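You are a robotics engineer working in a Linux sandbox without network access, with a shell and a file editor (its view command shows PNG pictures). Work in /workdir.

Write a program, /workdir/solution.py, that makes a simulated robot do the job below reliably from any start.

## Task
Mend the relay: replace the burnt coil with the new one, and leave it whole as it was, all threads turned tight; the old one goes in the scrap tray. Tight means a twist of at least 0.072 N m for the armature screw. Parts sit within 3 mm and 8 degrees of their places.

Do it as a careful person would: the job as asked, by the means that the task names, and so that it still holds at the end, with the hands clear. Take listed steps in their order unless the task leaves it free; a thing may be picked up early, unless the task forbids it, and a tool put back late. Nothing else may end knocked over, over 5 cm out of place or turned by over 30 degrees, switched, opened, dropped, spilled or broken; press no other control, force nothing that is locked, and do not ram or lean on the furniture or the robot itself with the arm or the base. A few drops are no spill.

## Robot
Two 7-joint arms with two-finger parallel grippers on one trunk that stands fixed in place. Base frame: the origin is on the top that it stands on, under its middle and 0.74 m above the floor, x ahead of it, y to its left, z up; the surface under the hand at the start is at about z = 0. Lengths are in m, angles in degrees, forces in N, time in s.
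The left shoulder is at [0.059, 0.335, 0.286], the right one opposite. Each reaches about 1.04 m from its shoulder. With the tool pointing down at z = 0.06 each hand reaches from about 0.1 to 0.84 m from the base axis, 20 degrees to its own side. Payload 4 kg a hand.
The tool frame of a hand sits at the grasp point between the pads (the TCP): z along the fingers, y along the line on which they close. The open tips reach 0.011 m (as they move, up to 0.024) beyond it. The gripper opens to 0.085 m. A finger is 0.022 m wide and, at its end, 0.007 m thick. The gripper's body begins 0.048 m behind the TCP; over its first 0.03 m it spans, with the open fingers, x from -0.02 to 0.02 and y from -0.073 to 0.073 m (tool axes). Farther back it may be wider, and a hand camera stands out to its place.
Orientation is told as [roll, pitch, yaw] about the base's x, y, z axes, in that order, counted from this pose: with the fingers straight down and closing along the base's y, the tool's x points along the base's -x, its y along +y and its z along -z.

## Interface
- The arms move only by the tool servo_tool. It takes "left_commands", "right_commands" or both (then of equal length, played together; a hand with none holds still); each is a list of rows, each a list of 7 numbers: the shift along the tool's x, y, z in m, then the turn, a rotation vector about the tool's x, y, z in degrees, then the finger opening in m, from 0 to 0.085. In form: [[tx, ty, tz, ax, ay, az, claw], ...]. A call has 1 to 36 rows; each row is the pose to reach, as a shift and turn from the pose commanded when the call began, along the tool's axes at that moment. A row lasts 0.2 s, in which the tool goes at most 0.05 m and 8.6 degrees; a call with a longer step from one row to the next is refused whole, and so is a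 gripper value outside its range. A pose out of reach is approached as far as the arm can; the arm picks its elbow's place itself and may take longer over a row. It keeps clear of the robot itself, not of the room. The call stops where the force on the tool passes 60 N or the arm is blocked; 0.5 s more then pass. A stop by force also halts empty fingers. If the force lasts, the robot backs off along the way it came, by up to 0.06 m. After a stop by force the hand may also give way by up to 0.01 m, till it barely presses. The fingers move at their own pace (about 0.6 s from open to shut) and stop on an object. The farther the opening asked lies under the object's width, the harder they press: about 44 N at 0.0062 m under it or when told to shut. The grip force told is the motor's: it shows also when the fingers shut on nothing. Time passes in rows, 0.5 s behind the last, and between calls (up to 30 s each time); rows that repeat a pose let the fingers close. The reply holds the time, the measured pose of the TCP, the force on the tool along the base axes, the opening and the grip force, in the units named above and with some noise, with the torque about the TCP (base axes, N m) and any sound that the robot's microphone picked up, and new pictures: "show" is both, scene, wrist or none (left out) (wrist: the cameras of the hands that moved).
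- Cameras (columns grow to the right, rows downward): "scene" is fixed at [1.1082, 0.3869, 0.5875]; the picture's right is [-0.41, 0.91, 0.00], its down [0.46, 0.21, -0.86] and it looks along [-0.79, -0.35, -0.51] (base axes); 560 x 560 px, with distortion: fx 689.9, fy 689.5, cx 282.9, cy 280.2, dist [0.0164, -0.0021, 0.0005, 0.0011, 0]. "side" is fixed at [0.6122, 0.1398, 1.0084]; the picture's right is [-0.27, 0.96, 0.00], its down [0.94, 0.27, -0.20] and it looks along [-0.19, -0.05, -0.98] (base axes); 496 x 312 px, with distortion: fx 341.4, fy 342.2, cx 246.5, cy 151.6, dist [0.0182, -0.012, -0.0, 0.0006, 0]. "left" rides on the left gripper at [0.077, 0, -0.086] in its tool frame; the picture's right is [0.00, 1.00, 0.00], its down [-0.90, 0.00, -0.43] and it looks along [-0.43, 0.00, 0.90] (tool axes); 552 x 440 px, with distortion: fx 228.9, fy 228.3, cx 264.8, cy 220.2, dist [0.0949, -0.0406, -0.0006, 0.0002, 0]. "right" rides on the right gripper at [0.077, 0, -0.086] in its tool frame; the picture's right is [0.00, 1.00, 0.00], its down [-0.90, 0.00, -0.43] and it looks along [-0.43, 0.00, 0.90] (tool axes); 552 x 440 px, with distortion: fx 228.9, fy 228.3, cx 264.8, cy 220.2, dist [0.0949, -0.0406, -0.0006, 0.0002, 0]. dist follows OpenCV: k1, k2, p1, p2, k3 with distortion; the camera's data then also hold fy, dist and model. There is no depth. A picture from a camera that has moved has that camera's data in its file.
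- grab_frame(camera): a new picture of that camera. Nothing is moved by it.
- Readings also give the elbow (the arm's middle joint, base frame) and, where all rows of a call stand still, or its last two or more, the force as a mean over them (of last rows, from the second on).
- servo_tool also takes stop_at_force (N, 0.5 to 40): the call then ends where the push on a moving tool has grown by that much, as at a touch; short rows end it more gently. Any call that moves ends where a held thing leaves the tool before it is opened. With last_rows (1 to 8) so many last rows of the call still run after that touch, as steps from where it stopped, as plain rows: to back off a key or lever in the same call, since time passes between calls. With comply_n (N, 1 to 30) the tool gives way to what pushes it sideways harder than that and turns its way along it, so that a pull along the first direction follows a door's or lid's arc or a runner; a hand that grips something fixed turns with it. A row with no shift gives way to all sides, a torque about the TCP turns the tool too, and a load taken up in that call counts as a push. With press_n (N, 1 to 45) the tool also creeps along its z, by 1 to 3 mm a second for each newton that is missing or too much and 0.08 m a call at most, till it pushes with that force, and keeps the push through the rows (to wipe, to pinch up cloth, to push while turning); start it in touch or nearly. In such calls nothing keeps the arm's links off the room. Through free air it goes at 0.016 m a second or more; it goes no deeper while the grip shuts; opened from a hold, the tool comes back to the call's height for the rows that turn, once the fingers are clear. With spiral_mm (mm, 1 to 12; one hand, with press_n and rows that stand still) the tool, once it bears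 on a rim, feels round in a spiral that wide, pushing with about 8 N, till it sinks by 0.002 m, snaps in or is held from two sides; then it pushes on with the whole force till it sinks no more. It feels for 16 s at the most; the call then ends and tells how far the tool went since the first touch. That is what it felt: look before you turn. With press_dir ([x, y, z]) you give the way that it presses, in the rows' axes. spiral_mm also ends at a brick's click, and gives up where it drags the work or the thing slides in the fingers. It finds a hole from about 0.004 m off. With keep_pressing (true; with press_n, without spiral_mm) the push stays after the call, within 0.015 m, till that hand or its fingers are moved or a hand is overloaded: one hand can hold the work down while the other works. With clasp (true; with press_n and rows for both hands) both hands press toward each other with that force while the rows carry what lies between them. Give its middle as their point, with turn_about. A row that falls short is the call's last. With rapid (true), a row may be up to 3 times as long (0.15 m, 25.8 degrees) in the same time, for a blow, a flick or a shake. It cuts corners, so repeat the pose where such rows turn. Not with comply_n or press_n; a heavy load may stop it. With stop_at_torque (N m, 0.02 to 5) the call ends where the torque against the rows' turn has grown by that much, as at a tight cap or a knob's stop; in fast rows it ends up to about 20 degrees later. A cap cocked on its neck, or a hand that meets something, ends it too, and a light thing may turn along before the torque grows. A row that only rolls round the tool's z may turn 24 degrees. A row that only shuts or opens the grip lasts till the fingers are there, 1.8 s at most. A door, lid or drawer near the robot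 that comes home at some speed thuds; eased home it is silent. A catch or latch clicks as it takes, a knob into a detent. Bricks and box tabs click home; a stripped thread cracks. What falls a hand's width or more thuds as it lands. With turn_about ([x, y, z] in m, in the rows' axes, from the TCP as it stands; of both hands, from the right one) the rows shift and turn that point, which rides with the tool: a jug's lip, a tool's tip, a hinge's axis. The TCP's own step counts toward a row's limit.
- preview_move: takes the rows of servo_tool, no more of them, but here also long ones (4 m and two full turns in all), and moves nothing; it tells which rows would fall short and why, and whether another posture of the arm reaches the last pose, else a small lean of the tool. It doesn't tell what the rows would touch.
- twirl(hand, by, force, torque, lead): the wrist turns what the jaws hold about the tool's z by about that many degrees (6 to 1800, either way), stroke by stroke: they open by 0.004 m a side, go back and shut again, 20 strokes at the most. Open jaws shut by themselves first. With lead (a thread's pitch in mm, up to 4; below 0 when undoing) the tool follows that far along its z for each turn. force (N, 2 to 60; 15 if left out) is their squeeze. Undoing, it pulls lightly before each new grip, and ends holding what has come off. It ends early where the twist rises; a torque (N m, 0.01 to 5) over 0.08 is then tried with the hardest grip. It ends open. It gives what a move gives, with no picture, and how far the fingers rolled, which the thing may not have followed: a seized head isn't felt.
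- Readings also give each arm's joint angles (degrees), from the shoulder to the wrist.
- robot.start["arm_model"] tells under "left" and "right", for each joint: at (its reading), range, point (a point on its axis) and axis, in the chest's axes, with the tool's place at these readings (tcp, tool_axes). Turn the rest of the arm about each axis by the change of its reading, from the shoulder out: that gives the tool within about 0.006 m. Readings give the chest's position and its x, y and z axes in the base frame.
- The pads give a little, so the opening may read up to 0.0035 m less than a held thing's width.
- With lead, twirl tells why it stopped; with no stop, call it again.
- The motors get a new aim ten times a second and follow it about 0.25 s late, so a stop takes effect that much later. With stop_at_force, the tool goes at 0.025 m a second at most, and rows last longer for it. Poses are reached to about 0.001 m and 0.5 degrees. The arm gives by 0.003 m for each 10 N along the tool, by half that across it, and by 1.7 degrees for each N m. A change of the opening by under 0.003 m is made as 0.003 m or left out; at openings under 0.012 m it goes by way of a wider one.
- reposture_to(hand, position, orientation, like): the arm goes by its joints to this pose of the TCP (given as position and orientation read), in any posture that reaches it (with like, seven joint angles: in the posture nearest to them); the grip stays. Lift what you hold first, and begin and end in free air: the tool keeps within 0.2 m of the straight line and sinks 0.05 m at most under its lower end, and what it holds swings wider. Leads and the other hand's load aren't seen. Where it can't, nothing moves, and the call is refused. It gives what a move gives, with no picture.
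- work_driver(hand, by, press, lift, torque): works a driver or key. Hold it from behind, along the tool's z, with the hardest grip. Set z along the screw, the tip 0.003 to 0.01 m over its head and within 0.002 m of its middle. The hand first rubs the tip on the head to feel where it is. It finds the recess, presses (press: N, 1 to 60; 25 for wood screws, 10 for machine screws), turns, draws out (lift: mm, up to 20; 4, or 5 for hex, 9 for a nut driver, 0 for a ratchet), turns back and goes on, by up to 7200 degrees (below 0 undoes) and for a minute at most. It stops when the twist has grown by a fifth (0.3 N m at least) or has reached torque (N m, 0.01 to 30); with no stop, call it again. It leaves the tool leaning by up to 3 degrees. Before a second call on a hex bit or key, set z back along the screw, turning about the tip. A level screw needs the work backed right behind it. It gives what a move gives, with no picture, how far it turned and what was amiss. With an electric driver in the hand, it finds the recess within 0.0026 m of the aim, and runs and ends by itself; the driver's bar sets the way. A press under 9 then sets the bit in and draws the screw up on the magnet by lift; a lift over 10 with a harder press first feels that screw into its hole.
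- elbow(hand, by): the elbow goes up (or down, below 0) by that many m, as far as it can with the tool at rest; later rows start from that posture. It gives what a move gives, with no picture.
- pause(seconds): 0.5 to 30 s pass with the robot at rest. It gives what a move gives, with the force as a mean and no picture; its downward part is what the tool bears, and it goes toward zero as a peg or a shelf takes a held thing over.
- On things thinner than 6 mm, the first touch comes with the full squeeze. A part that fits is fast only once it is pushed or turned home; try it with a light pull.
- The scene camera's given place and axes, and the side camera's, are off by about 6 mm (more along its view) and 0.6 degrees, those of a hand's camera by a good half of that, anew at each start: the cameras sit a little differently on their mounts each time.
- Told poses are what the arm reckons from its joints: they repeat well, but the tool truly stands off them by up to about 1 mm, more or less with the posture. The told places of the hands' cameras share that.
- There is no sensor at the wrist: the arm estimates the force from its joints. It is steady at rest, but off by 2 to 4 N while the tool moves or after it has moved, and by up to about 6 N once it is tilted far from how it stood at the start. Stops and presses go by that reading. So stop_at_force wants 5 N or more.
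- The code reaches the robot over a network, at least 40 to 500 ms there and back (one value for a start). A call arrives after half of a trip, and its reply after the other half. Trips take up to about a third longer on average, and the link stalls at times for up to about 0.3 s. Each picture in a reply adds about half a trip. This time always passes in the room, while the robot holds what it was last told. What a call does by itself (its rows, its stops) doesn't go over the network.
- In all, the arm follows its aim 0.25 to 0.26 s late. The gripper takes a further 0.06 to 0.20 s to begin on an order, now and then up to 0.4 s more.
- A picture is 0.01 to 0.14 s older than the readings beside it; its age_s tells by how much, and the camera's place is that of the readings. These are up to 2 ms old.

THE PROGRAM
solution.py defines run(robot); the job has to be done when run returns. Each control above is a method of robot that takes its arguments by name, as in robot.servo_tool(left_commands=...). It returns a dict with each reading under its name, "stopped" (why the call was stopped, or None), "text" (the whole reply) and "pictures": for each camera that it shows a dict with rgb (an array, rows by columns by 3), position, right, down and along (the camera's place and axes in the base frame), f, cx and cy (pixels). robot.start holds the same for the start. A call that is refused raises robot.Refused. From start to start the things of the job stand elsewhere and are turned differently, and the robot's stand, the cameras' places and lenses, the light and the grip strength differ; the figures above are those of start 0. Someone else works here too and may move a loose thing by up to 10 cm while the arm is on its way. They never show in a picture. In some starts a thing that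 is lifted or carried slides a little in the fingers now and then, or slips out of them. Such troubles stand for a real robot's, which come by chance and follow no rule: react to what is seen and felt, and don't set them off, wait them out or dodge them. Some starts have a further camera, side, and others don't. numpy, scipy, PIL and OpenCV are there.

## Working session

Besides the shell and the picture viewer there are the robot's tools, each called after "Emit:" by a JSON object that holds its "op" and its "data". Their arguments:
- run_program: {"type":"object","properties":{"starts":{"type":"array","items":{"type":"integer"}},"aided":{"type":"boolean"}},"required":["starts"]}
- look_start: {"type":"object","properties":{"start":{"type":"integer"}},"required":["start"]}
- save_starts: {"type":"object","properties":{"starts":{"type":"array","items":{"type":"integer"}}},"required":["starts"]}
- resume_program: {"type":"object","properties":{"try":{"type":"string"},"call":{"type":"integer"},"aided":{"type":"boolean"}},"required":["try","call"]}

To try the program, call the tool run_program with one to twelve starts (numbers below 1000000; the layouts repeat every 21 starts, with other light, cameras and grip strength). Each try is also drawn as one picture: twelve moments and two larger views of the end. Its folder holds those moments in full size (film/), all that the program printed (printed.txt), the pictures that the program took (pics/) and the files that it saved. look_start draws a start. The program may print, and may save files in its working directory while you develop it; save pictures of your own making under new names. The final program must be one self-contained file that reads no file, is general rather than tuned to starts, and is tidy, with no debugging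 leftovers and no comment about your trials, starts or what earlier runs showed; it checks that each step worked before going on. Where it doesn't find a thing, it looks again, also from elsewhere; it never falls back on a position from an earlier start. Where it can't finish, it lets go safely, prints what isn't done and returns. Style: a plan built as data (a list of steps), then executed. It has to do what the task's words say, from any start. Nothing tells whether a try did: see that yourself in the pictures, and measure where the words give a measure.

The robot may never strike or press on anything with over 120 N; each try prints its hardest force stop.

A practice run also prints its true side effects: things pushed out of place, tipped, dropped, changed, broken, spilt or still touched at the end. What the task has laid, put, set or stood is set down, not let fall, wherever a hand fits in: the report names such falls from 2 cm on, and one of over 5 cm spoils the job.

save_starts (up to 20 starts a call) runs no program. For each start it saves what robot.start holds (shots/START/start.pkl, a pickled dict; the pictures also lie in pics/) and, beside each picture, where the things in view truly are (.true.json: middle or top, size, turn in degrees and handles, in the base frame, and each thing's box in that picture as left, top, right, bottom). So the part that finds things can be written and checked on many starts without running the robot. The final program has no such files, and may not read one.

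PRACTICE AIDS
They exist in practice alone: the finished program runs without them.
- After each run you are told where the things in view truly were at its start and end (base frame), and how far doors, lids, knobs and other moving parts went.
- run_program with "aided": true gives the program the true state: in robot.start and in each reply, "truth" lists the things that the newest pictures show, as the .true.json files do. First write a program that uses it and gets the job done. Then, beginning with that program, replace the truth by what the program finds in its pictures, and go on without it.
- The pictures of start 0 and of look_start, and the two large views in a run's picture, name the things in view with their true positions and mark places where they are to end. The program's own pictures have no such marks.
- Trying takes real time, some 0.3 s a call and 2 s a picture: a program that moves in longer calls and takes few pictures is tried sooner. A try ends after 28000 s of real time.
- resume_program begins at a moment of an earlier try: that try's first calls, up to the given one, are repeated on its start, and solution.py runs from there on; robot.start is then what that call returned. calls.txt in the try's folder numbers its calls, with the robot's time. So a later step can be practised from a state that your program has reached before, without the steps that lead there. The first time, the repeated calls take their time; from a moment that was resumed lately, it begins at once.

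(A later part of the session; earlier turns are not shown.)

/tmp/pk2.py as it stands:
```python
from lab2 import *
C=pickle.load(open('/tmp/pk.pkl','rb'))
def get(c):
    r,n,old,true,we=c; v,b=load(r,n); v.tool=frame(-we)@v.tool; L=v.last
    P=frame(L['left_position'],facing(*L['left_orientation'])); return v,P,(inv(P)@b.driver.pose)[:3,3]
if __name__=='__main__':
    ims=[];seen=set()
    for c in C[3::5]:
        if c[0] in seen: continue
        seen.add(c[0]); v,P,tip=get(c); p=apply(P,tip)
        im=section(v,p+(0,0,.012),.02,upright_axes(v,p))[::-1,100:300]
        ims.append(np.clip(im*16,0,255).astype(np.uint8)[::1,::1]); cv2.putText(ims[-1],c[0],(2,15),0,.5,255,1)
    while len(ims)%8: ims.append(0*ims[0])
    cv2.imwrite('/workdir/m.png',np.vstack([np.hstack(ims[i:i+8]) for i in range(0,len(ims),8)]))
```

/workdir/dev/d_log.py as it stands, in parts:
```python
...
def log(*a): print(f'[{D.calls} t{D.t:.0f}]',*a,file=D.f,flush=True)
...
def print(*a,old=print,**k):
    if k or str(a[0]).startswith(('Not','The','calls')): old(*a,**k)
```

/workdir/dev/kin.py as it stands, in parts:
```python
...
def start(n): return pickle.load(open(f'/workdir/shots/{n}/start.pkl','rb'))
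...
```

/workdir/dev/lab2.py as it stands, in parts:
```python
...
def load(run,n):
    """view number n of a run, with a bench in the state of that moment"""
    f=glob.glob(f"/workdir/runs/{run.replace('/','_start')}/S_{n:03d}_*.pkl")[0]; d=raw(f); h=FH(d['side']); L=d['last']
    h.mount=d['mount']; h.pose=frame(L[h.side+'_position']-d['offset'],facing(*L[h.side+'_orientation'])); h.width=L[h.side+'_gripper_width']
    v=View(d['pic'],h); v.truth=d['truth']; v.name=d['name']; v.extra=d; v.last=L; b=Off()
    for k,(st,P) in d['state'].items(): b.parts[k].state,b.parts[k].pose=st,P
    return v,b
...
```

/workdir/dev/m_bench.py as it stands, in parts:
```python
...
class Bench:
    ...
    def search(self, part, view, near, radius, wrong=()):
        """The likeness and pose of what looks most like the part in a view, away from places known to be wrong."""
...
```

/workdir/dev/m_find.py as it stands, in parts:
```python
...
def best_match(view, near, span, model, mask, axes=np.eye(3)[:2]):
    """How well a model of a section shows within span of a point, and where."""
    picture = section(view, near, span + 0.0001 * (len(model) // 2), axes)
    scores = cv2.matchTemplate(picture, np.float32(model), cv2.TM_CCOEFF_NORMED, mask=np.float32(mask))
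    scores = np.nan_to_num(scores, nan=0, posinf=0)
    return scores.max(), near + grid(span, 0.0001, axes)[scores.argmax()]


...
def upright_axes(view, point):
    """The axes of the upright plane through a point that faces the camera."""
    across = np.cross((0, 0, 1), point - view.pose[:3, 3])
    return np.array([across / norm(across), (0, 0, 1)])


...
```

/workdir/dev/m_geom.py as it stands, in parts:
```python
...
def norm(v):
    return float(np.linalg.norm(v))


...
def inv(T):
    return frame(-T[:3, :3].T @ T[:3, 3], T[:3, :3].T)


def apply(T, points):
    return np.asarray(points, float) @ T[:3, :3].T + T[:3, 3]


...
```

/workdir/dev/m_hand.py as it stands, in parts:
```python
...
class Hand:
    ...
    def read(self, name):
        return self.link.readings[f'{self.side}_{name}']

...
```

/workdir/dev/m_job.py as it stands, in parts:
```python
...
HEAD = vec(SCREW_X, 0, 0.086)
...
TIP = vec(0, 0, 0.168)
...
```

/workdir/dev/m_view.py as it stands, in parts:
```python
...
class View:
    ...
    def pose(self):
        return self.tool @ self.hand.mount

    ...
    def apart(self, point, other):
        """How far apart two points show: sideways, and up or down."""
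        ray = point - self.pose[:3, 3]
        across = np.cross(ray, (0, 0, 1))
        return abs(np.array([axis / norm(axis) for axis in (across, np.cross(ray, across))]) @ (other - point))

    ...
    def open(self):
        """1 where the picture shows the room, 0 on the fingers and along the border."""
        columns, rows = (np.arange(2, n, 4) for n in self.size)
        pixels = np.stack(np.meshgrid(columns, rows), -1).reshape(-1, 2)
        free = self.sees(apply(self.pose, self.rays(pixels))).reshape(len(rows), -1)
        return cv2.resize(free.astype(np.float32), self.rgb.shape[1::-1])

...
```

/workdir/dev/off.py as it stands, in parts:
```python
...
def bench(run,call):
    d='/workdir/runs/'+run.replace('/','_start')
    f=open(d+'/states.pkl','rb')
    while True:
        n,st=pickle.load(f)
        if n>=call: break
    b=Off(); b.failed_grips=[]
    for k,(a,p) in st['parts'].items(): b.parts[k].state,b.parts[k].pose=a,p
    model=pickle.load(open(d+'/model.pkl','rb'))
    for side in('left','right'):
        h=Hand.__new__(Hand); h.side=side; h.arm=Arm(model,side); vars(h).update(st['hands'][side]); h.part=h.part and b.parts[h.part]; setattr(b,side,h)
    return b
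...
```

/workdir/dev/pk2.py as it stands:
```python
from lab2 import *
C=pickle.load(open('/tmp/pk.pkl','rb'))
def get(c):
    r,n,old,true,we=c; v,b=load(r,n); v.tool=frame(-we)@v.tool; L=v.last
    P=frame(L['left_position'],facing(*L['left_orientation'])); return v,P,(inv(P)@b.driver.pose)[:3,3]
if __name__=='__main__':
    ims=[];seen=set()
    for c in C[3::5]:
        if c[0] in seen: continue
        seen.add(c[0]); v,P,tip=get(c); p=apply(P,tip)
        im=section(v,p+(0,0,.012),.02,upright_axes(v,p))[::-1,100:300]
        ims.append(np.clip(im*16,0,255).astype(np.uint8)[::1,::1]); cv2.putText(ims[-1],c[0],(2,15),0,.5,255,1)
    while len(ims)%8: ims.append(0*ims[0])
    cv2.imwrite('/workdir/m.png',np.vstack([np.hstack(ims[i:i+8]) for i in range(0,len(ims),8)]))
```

View /workdir/m.png

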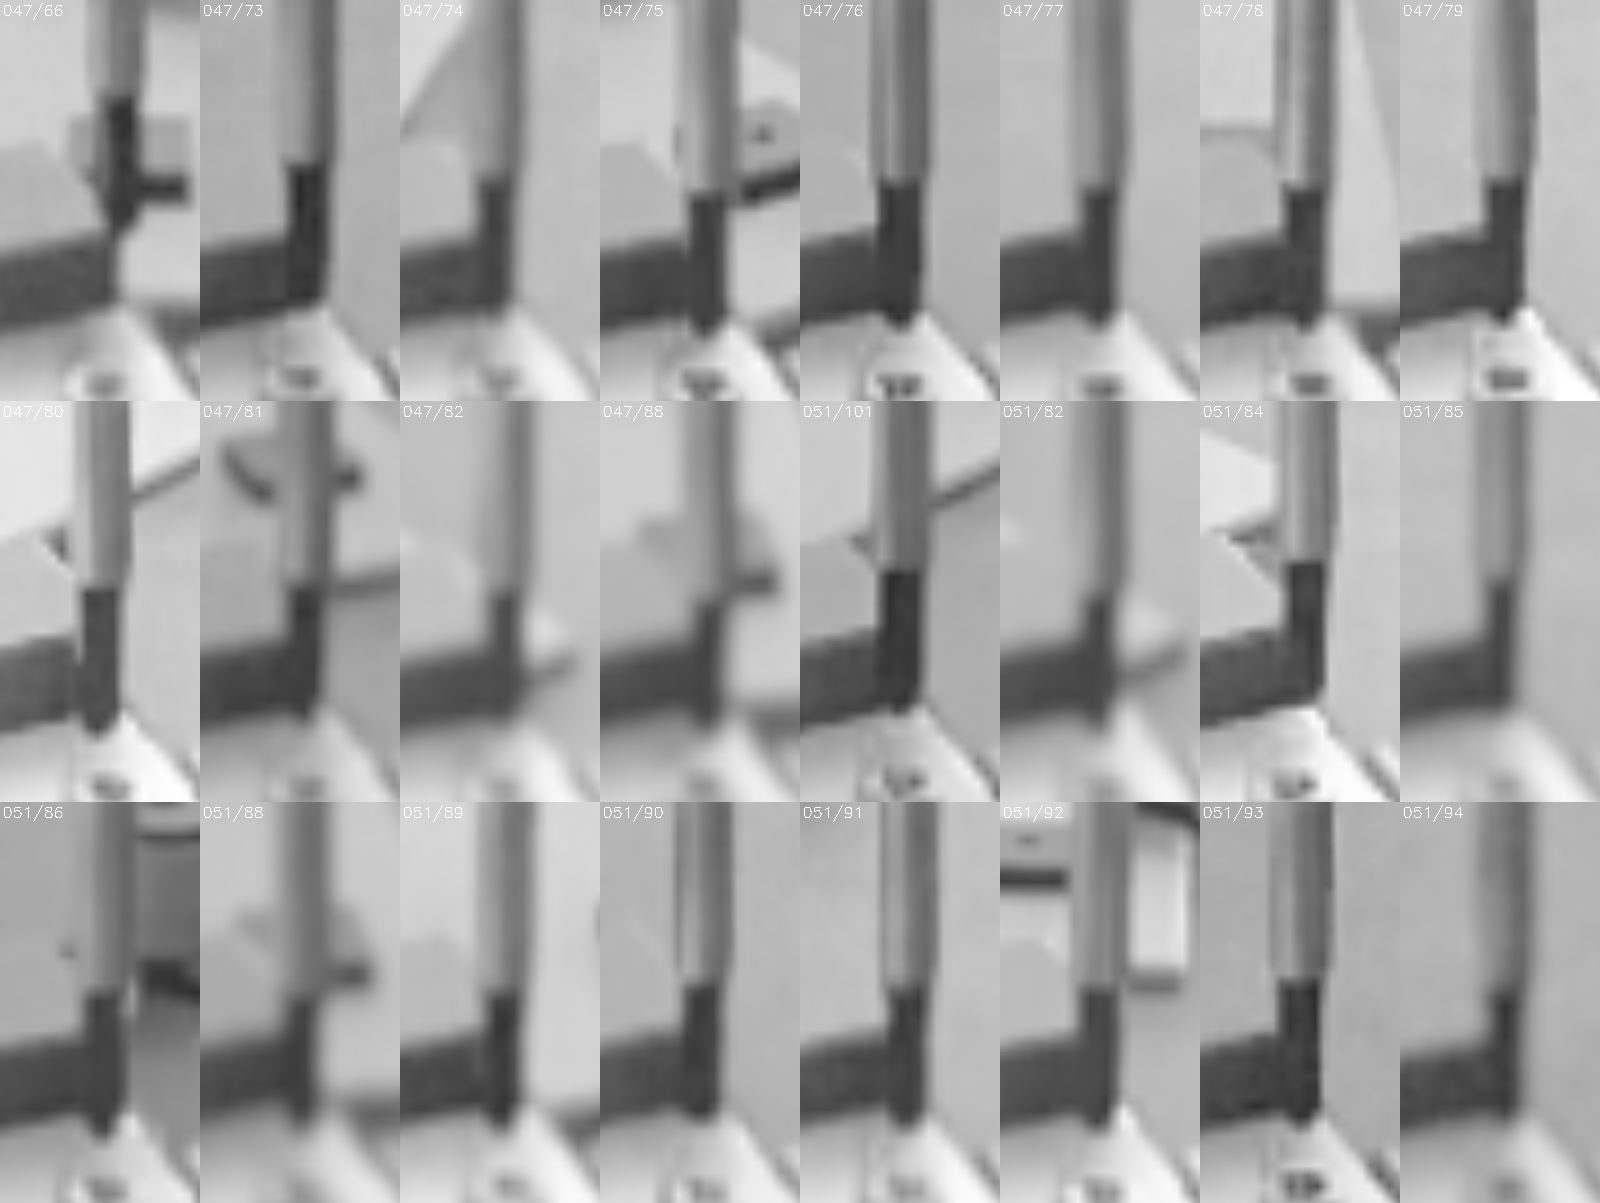

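```bash
cd /workdir && cat > /tmp/a.py <<'E'
from pk2 import *
def neck(view, near, span):
    u, v = np.meshgrid(*[np.linspace(-7, 7, 141)] * 2)
    dark = cv2.GaussianBlur(np.float32((abs(u) < 1.8) & (v < 0)), None, 7)
    mask = (abs(u) < np.where(v < 0, 3.2, 2)) & (v > -5.5) & (v<5)
    return best_match(view, near, span, -dark, mask, upright_axes(view, near))
R={}
for c in C[::2]:
    v,P,tip=get(c); p=apply(P,tip*(1-.0135/norm(tip))); s,q=neck(v,p,.012); d=upright_axes(v,p)@(q-p)*1e3
    old=v.apart(apply(P,c[2]/1e3+TIP),apply(P,tip))*1e3
    R.setdefault(c[0],[]).append((c[1],s,*d,(tip[2]-TIP[2])*1e3-c[3],*old))
pickle.dump(R,open('/tmp/R.pkl','wb'))
for r,a in R.items():
    a=np.array(a); e=a[:,3]-a[:,4]
    print(r,len(a),f'score min {a[:,1].min():.2f} | u med {np.median(a[:,2]):.1f} range {a[:,2].min():.1f} {a[:,2].max():.1f} | v-true med {np.median(e):.1f} range {e.min():.1f} {e.max():.1f} | v range {a[:,3].min():.1f} {a[:,3].max():.1f}| old max',a[:,5:].max(0))
E
time ./py /tmp/a.py
```

```text
047/66 23 score min 0.77 | u med 0.6 range 0.0 0.9 | v-true med 3.6 range 3.0 4.5 | v range 0.1 5.8| old max [0.81 5.2 ]
047/73 22 score min 0.83 | u med 1.0 range -0.4 1.5 | v-true med 1.4 range 0.7 2.3 | v range -0.4 5.7| old max [1.51 4.09]
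047/74 18 score min 0.80 | u med 0.0 range -0.7 0.9 | v-true med 1.9 range 0.8 2.3 | v range -0.9 1.1| old max [0.92 2.11]
047/75 18 score min 0.81 | u med 0.5 range 0.1 1.2 | v-true med 2.3 range 1.5 3.1 | v range -0.9 1.1| old max [1.11 2.62]
047/76 22 score min 0.84 | u med -0.1 range -1.5 0.8 | v-true med 1.8 range 1.2 2.9 | v range 0.0 4.3| old max [1.92 3.69]
047/77 23 score min 0.82 | u med 0.3 range -0.4 0.7 | v-true med 2.7 range 1.7 3.1 | v range -0.2 1.3| old max [1.33 2.09]
047/78 19 score min 0.80 | u med 0.5 range -0.2 1.1 | v-true med 2.3 range 1.2 2.9 | v range -0.2 3.7| old max [0.87 3.81]
047/79 22 score min 0.81 | u med 0.2 range -0.5 1.3 | v-true med 2.7 range 2.1 3.4 | v range 0.0 0.9| old max [1.07 2.65]
047/80 16 score min 0.82 | u med 1.7 range 0.5 3.1 | v-true med 1.6 range 1.1 2.6 | v range -0.5 2.7| old max [3.13 2.01]
047/81 22 score min 0.79 | u med 0.3 range -0.2 1.1 | v-true med 1.7 range 0.8 2.3 | v range -0.4 1.3| old max [1.76 7.11]
047/82 10 score min 0.74 | u med -0.1 range -0.6 0.7 | v-true med 1.3 range 0.8 2.5 | v range -1.0 0.4| old max [1.28 2.81]
047/88 11 score min 0.74 | u med 1.6 range -0.5 7.1 | v-true med 1.4 range -8.7 2.5 | v range -10.8 1.2| old max [2.19 1.45]
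051/101 22 score min 0.80 | u med 0.2 range -0.8 1.1 | v-true med 2.0 range 1.2 2.7 | v range -0.1 2.0| old max [1.01 2.1 ]
051/82 23 score min 0.73 | u med 0.7 range -0.5 11.0 | v-true med 1.2 range 0.0 12.9 | v range -2.0 11.0| old max [1.66 2.92]
051/84 22 score min 0.84 | u med 0.6 range -0.3 1.1 | v-true med 2.8 range 2.4 3.7 | v range 0.7 3.4| old max [1.06 2.12]
051/85 21 score min 0.80 | u med 0.0 range -0.4 0.4 | v-true med 1.2 range 1.0 1.9 | v range 0.2 1.2| old max [1.58 3.69]
051/86 23 score min 0.76 | u med 0.3 range -0.3 0.9 | v-true med 1.9 range 1.4 2.5 | v range -0.5 0.8| old max [1.47 2.96]
051/88 20 score min 0.75 | u med 0.6 range -0.7 7.4 | v-true med 1.6 range -10.9 2.6 | v range -12.0 2.6| old max [1.62 8.45]
051/89 22 score min 0.79 | u med 0.9 range -6.5 11.7 | v-true med 2.8 range 1.6 10.8 | v range -0.3 9.2| old max [1.77 4.34]
051/90 18 score min 0.83 | u med -0.2 range -0.6 0.3 | v-true med 1.7 range 1.0 2.4 | v range -0.3 1.3| old max [0.95 2.78]
051/91 22 score min 0.79 | u med 0.9 range -12.0 1.5 | v-true med 2.3 range -2.1 3.1 | v range -1.4 3.1| old max [1.14 9.87]
051/92 19 score min 0.81 | u med 0.5 range -0.1 1.3 | v-true med 1.7 range 1.2 2.4 | v range -0.3 0.6| old max [ 1.46 13.24]
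051/93 20 score min 0.83 | u med 0.4 range -0.3 1.1 | v-true med 2.0 range 1.4 2.8 | v range 0.2 5.2| old max [1.29 2.4 ]
051/94 10 score min 0.80 | u med 0.5 range 0.2 1.2 | v-true med 1.3 range 0.5 1.7 | v range -0.1 2.5| old max [0.96 4.27]
real	0m20.916s
user	0m35.748s
sys	0m1.782s
```

```bash
cd /workdir && cat > /tmp/a.py <<'E'
from pk2 import *
import re
def neck(view, near, span):
    u, v = np.meshgrid(*[np.linspace(-8, 8, 161)] * 2)
    dark = cv2.GaussianBlur(np.float32((abs(u) < 1.8) & (v < 0)), None, 7)
    mask = (abs(u) < np.where((v < 0)&(v>-5), 3.2, 1.5)) & (v<6)
    return best_match(view, near, span, -dark, mask, upright_axes(view, near))
def tri(sightings,tip):
    scale=1-.0135/norm(tip); A=[np.c_[np.zeros((3,3)),.4*np.eye(3)],np.c_[.1*np.eye(3),np.zeros((3,3))]]; B=[np.zeros(6)]; S=[]
    for view,tool in sightings:
        near=apply(tool,tip*scale); s,q=neck(view,near,.005); ax=np.linalg.svd([near-view.pose[:3,3]])[2][1:]
        A.append(np.c_[ax@tool[:3,:3]*scale,ax]); B.append(ax@(q-near)); S.append(s)
    x=np.linalg.lstsq(np.vstack(A),np.concatenate(B),rcond=None)[0]
    return min(S),tip+x[:3],x[3:],norm(np.vstack(A)[6:]@x-np.concatenate(B)[6:])
WE={c[0]:c[4] for c in C}
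for r in ('051/82','047/81','051/86','051/88','047/80','051/92','047/79'):
    L=open(f"/workdir/runs/{r.replace('/','_start')}/log.txt").read()
    G=re.findall(r' tip (\d+) ([\d.]+) \[(.*?)\] true (\S+)',L); print(r)
    for n,s,o,t in G[:12]:
        S=[]
        for k in range(int(n)-2,int(n)+1):
            v,P,tip=get((r,k,0,0,WE[r])); S.append((v,P))
        o=np.array(o.split(),float); s,p,c,res=tri(S,o/1e3+TIP)
        print('  ',n,'old',o,'new',(p-TIP)*1e3,f'{s:.2f} res {res*1e3:.1f} cam',c*1e3,'true',t)
E
time ./py /tmp/a.py
```

```text
051/82
   027 old [ 0.41 -0.86  0.39] new [ 2.51 -0.03 -0.19] 0.83 res 0.4 cam [-0.16  0.45  0.04] true 2.2
   037 old [ 0.61 -0.67 -0.15] new [ 0.77 -0.41 -0.13] 0.81 res 0.6 cam [-0.05  0.12 -0.01] true 1.9
   043 old [ 0.54 -0.44 -0.17] new [ 0.77 -0.08 -0.12] 0.81 res 0.5 cam [-0.09  0.25 -0.01] true 1.9
   098 old [ 0.43 -0.62 -0.35] new [ 1.17 -0.68 -0.15] 0.90 res 0.3 cam [-0.21  0.53 -0.01] true 1.8
   107 old [-0.04 -0.59  0.17] new [ 0.71 -0.05 -0.42] 0.85 res 0.4 cam [-0.22  0.59  0.04] true 1.2
   113 old [-0.76 -0.27  0.28] new [ 0.99  0.03 -0.35] 0.85 res 0.5 cam [-0.2   0.56  0.04] true 1.5
   127 old [-2.26 -0.51 -0.3 ] new [-0.24  0.09 -0.57] 0.82 res 0.1 cam [-0.2   0.54  0.02] true 0.4
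   135 old [-2.99 -0.25 -2.17] new [-1.94  0.   -0.65] 0.83 res 0.3 cam [-0.21  0.44 -0.11] true 0.6
   141 old [-3.06  0.09 -0.8 ] new [-2.34 -0.12 -0.62] 0.86 res 0.3 cam [-0.19  0.46 -0.01] true 0.8
047/81
   027 old [-0.44 -0.67 -0.05] new [ 0.29 -0.95 -0.99] 0.84 res 0.3 cam [-0.16  0.49  0.07] true 1.3
   034 old [-0.37 -0.4   0.32] new [-0.24 -0.26 -0.95] 0.86 res 0.2 cam [-0.08  0.31  0.09] true 1.6
   045 old [-1.43 -0.21 -0.24] new [-0.36 -0.04 -1.  ] 0.84 res 0.5 cam [-0.17  0.51  0.05] true 1.6
   052 old [-2.09  0.03 -0.52] new [-0.85 -0.18 -1.2 ] 0.84 res 0.4 cam [-0.11  0.36  0.05] true 1.9
   058 old [-2.27  0.13 -0.07] new [-1.41 -0.18 -1.11] 0.85 res 0.2 cam [-0.13  0.43  0.07] true 1.3
   110 old [ 1.07  0.25 -0.43] new [ 1.76 -0.18 -1.3 ] 0.83 res 0.1 cam [-0.12  0.39  0.06] true 0.9
   117 old [ 0.88 -0.03 -0.24] new [ 1.04 -0.05 -1.6 ] 0.83 res 0.3 cam [-0.07  0.25  0.09] true 1.3
   122 old [ 0.91 -0.19 -0.23] new [ 1.25 -0.03 -1.52] 0.85 res 0.2 cam [-0.09  0.33  0.09] true 1.5
   130 old [ 0.33 -0.2  -0.33] new [ 0.54 -0.15 -1.52] 0.80 res 0.1 cam [-0.04  0.19  0.08] true 1.3
   142 old [-0.97  0.5  -0.72] new [-0.12 -0.16 -1.85] 0.81 res 0.4 cam [-0.06  0.23  0.08] true 1.0
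   147 old [-0.13 -0.03 -0.28] new [-0.16  0.11 -1.59] 0.83 res 0.2 cam [-0.03  0.18  0.09] true 1.1
051/86
   027 old [ 0.54 -0.45  0.29] new [ 0.82 -0.44 -0.16] 0.91 res 0.2 cam [-0.1   0.28  0.03] true 2.4
   035 old [ 0.38 -0.17  0.29] new [ 0.85 -0.05 -0.19] 0.92 res 0.2 cam [-0.1   0.29  0.03] true 2.7
   042 old [ 0.28 -0.1   0.58] new [ 0.18 -0.26 -0.01] 0.89 res 0.2 cam [-0.02  0.1   0.04] true 2.5
   055 old [ 0.2  -0.27  0.21] new [ 0.15 -0.42 -0.38] 0.90 res 0.1 cam [-0.02  0.08  0.04] true 2.4
   063 old [ 0.34 -0.25  0.34] new [ 0.31 -0.42 -0.31] 0.89 res 0.2 cam [ 0.03 -0.04  0.04] true 2.3
   129 old [ 0.39  0.96 -0.17] new [ 0.54  0.98 -0.83] 0.88 res 0.2 cam [ 0.04 -0.04  0.04] true 1.9
   136 old [-0.03  0.61  0.15] new [ 0.25  0.29 -0.45] 0.89 res 0.4 cam [-0.06  0.19  0.05] true 2.5
   154 old [-0.66 -0.52 -0.13] new [-0.3  -0.5  -0.94] 0.87 res 0.1 cam [-0.03  0.13  0.05] true 1.8
051/88
   027 old [-0.14 -0.76 -4.04] new [ 1.62  0.07 -4.69] 0.81 res 0.4 cam [-0.23  0.56  0.05] true -2.7
   035 old [-1.4   1.12 -5.99] new [-0.68 -0.06 -7.19] 0.78 res 0.3 cam [-0.09  0.28  0.08] true -5.5
   041 old [-3.2  -0.31 -7.32] new [-1.2   0.24 -7.38] 0.74 res 0.5 cam [-0.16  0.41  0.01] true -4.6
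   048 old [-1.29  0.23 -8.43] new [-0.94 -0.61 -9.29] 0.75 res 0.3 cam [-0.02  0.11  0.06] true -6.8
   053 old [-2.63  0.28 -8.02] new [-0.56  0.16 -9.16] 0.78 res 0.3 cam [-0.08  0.26  0.08] true -7.0
   059 old [  1.42  -0.22 -12.01] new [  3.63  -0.22 -14.5 ] 0.85 res 0.2 cam [-0.03  0.21  0.17] true -12.2
   064 old [  2.16  -0.39 -13.94] new [  4.58   0.27 -14.87] 0.75 res 0.2 cam [-0.18  0.47  0.06] true -12.3
   069 old [  4.12  -0.88 -13.95] new [  4.23   0.06 -14.78] 0.78 res 0.3 cam [-0.12  0.33  0.05] true -12.3
   077 old [  4.62  -1.3  -12.94] new [  4.18  -0.25 -14.72] 0.79 res 0.4 cam [-0.05  0.22  0.13] true -12.1
   082 old [  3.55   0.19 -14.93] new [  4.26   0.08 -14.8 ] 0.77 res 0.3 cam [-0.06  0.15 -0.01] true -12.5
   087 old [  3.47   0.15 -14.14] new [  4.12  -0.04 -14.61] 0.75 res 0.1 cam [-0.08  0.22  0.03] true -12.1
   093 old [  3.56  -0.15 -14.55] new [  4.13   0.27 -15.02] 0.78 res 0.3 cam [-0.11  0.28  0.03] true -12.8
047/80
   027 old [-0.41 -0.18  2.28] new [ 1.01 -0.22  1.02] 0.82 res 0.4 cam [-0.18  0.51  0.08] true 3.5
   033 old [-1.97 -0.8   2.72] new [0.67 0.16 1.38] 0.85 res 0.5 cam [-0.57  1.4   0.09] true 4.4
   041 old [-2.97 -0.49  2.94] new [-1.55  0.32  0.94] 0.86 res 0.5 cam [-0.5   1.32  0.14] true 3.5
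   047 old [-2.11 -0.98 -0.2 ] new [-0.93  0.15 -2.29] 0.83 res 0.5 cam [-0.51  1.33  0.14] true 0.8
   053 old [-4.95 -1.27 -0.2 ] new [-3.41 -0.05 -2.44] 0.85 res 0.2 cam [-0.44  1.18  0.15] true 0.2
   058 old [-4.13 -0.9  -1.1 ] new [-3.04  0.14 -2.56] 0.87 res 0.3 cam [-0.55  1.39  0.1 ] true -0.0
   065 old [-6.03 -0.81 -2.8 ] new [-4.35  0.03 -5.07] 0.84 res 0.7 cam [-0.52  1.35  0.15] true -2.6
   073 old [-0.44  0.91 -8.  ] new [-2.29 -0.91 -7.67] 0.86 res 3.9 cam [ 0.35 -0.92 -0.03] true -6.7
   082 old [  1.84  -1.12 -12.56] new [  3.52  -0.46 -14.92] 0.84 res 0.9 cam [-0.39  1.13  0.18] true -12.7
   115 old [-0.64 -0.23 -0.29] new [-0.35 -0.24 -1.77] 0.82 res 0.2 cam [-0.46  1.16  0.1 ] true 0.6
   121 old [-1.67 -0.01 -0.35] new [-0.22  0.11 -1.36] 0.84 res 0.5 cam [-0.63  1.53  0.07] true 1.6
051/92
   027 old [-0.84 -0.54  0.43] new [ 0.42 -0.49 -0.88] 0.87 res 0.2 cam [-0.23  0.66  0.09] true 1.3
   035 old [-1.68 -1.    0.32] new [-0.87 -0.44 -0.77] 0.85 res 0.1 cam [-0.15  0.47  0.07] true 1.5
   044 old [-3.09 -0.97  0.22] new [-1.43 -0.48 -1.2 ] 0.83 res 0.3 cam [-0.22  0.67  0.1 ] true 1.7
   052 old [-3.3  -0.07  0.13] new [-2.48 -0.26 -1.11] 0.86 res 0.5 cam [-0.31  0.92  0.09] true 1.7
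   059 old [-3.98 -0.38 -0.05] new [-3.45 -0.43 -1.14] 0.86 res 0.4 cam [-0.19  0.57  0.08] true 1.3
   107 old [-1.35 -0.18  0.17] new [-0.74 -0.37 -1.  ] 0.80 res 0.3 cam [-0.09  0.33  0.08] true 1.5
   120 old [-2.22 -0.03 -0.55] new [-1.87 -0.1  -1.38] 0.81 res 0.2 cam [-0.12  0.37  0.06] true 1.5
   131 old [-3.1   0.01 -0.39] new [-3.1  -0.09 -1.55] 0.85 res 0.1 cam [-0.06  0.22  0.08] true 0.8
047/79
   027 old [-0.34 -0.24  0.66] new [ 0.4  -0.26 -0.35] 0.87 res 0.3 cam [-0.25  0.66  0.06] true 2.6
   033 old [-0.59 -0.13  0.41] new [-0.02 -0.13 -0.55] 0.87 res 0.2 cam [-0.25  0.65  0.07] true 2.7
   050 old [-1.33  0.05  0.28] new [-0.56  0.07 -0.73] 0.88 res 0.4 cam [-0.24  0.64  0.07] true 2.9
   057 old [-1.44  0.03  0.06] new [-0.76 -0.14 -0.64] 0.86 res 0.4 cam [-0.28  0.73  0.05] true 2.3
   103 old [ 0.99 -0.43  0.24] new [ 1.65 -0.65 -0.52] 0.85 res 0.2 cam [-0.13  0.33  0.05] true 2.7
   121 old [ 0.69 -0.33  0.15] new [ 0.82 -0.15 -0.73] 0.85 res 0.2 cam [-0.02  0.1   0.06] true 2.1
real	0m8.176s
user	0m12.403s
sys	0m0.631s
```

```bash
cd /workdir && sed -i '/^WE=/,$d' /tmp/a.py && cp /tmp/a.py dev/pk3.py && cat > /tmp/a.py <<'E'
from pk3 import *
WE={c[0]:c[4] for c in C}
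for r in WE:
    d=f"/workdir/runs/{r.replace('/','_start')}"; L=open(d+'/log.txt').read()
    f=open(d+'/states.pkl','rb'); ST={}
    while True:
        try: n,st=pickle.load(f); ST[n]=st
        except EOFError: break
    G=[(m.start(),)+m.groups() for m in re.finditer(r' tip (\d+) ([\d.]+) \[(.*?)\] true (\S+)',L)][:10]; out=[]
    for at,n,s,o,t in G:
        m=re.search(r'\[(\d+) t\d+\]  (stroke|tip) (\S+) \d+ head (\S+) (\w+) d (\S+)',L[at+5:]); m2=re.search(r' tip ',L[at+5:])
        if not m or m2 and m2.start()<m.start() or m[5]=='True' or not 150<float(m[6])<200 or float(m[4])>87: continue
        S=[]
        for k in range(int(n)-2,int(n)+1):
            v,P,tip=get((r,k,0,0,WE[r])); S.append((v,P))
        s,p,c,res=tri(S,np.array(o.split(),float)/1e3+TIP)
        st=ST[int(m[1])-2]; P=st['parts']['driver'][1]@inv(st['hands']['left']['held']); hole=apply(st['parts']['relay'][1],HEAD)
        ax=upright_axes(v,hole)[0]; dep=np.cross(ax,(0,0,1)); e=apply(P,p)-hole; eo=st['parts']['driver'][1][:3,3]-hole
        out.append((c@ax*1e3,e@ax*1e3,e@dep*1e3,eo@ax*1e3,eo@dep*1e3,e[2]*1e3))
    if out: print(r,len(out),'c, new u,d, old u,d, z',np.mean(out,0),'sd',np.std(out,0))
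E
time ./py /tmp/a.py
```

```text
047/66 1 c, new u,d, old u,d, z [ 0.37 -0.26  0.21 -0.46  0.25 -0.66] sd [0. 0. 0. 0. 0. 0.]
047/73 2 c, new u,d, old u,d, z [ 0.49 -0.4  -0.61 -0.42 -0.43 -1.66] sd [0.17 0.2  0.45 0.18 0.19 2.09]
047/74 3 c, new u,d, old u,d, z [ 0.3   0.    0.03 -0.26 -0.12 -2.22] sd [0.11 0.17 0.27 0.62 0.36 0.52]
047/75 2 c, new u,d, old u,d, z [ 0.21  0.41  0.37  0.44  0.34 -1.28] sd [0.08 0.02 0.2  0.   0.19 1.22]
047/76 1 c, new u,d, old u,d, z [ 0.18  0.28  0.36  0.14  0.38 -2.66] sd [0. 0. 0. 0. 0. 0.]
047/78 4 c, new u,d, old u,d, z [ 0.5  -0.11 -0.02 -0.18  0.34 -1.76] sd [0.18 0.48 0.23 0.47 0.29 1.02]
047/79 3 c, new u,d, old u,d, z [ 0.5  -0.33 -0.   -0.63 -0.28 -1.62] sd [0.28 0.18 0.17 0.27 0.24 0.39]
047/80 2 c, new u,d, old u,d, z [-0.22 -1.22 -0.99 -1.83 -0.26 -2.04] sd [0.76 0.92 1.43 0.66 0.42 0.45]
047/81 3 c, new u,d, old u,d, z [ 0.45  0.01  0.26 -0.39 -0.24 -1.99] sd [0.1  0.16 0.15 0.2  0.27 1.34]
047/82 1 c, new u,d, old u,d, z [ 0.47  0.19 -0.19  0.28 -0.53 -2.87] sd [0. 0. 0. 0. 0. 0.]
047/88 2 c, new u,d, old u,d, z [ 0.18  0.27  0.2   0.68 -0.51 -2.18] sd [0.12 0.16 0.3  0.68 0.51 0.61]
051/101 1 c, new u,d, old u,d, z [ 0.31 -0.3   0.01 -0.7  -0.81 -2.62] sd [0. 0. 0. 0. 0. 0.]
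051/82 4 c, new u,d, old u,d, z [ 0.38  0.03 -0.24 -0.07 -0.72 -1.27] sd [0.19 0.16 0.26 0.32 0.85 0.89]
051/84 3 c, new u,d, old u,d, z [ 0.07  0.09 -1.1   0.38 -1.36 -0.83] sd [0.25 0.23 0.21 0.35 0.6  1.16]
051/85 2 c, new u,d, old u,d, z [ 0.42 -0.25 -0.24 -0.75 -0.06 -3.01] sd [0.05 0.22 0.24 0.23 0.16 0.6 ]
051/86 2 c, new u,d, old u,d, z [ 0.3   0.15  0.12 -0.03 -0.21 -2.23] sd [0.   0.08 0.26 0.07 0.15 0.32]
051/88 5 c, new u,d, old u,d, z [ 0.39  0.5   0.92 -0.12 -0.28 -1.51] sd [0.12 0.39 0.59 0.56 0.46 1.12]
051/89 1 c, new u,d, old u,d, z [ 0.3   0.2   0.27  0.2   0.05 -2.41] sd [0. 0. 0. 0. 0. 0.]
051/90 1 c, new u,d, old u,d, z [ 0.12 -0.04  0.3   0.31  0.06 -3.51] sd [0. 0. 0. 0. 0. 0.]
051/91 3 c, new u,d, old u,d, z [ 0.46 -0.28 -0.25 -0.06 -0.42 -1.23] sd [0.04 0.19 0.08 0.28 0.38 0.99]
051/92 4 c, new u,d, old u,d, z [ 0.57 -0.11  0.39 -0.42 -0.46 -1.84] sd [0.13 0.56 0.47 0.29 0.2  1.03]
051/93 1 c, new u,d, old u,d, z [ 0.24 -0.11 -0.24 -0.48 -0.3  -2.26] sd [0. 0. 0. 0. 0. 0.]
051/94 3 c, new u,d, old u,d, z [ 0.6  -0.    0.83 -0.32  0.55 -2.13] sd [0.03 0.23 0.13 0.2  0.27 0.79]
real	0m7.428s
user	0m10.980s
sys	0m0.566s
```

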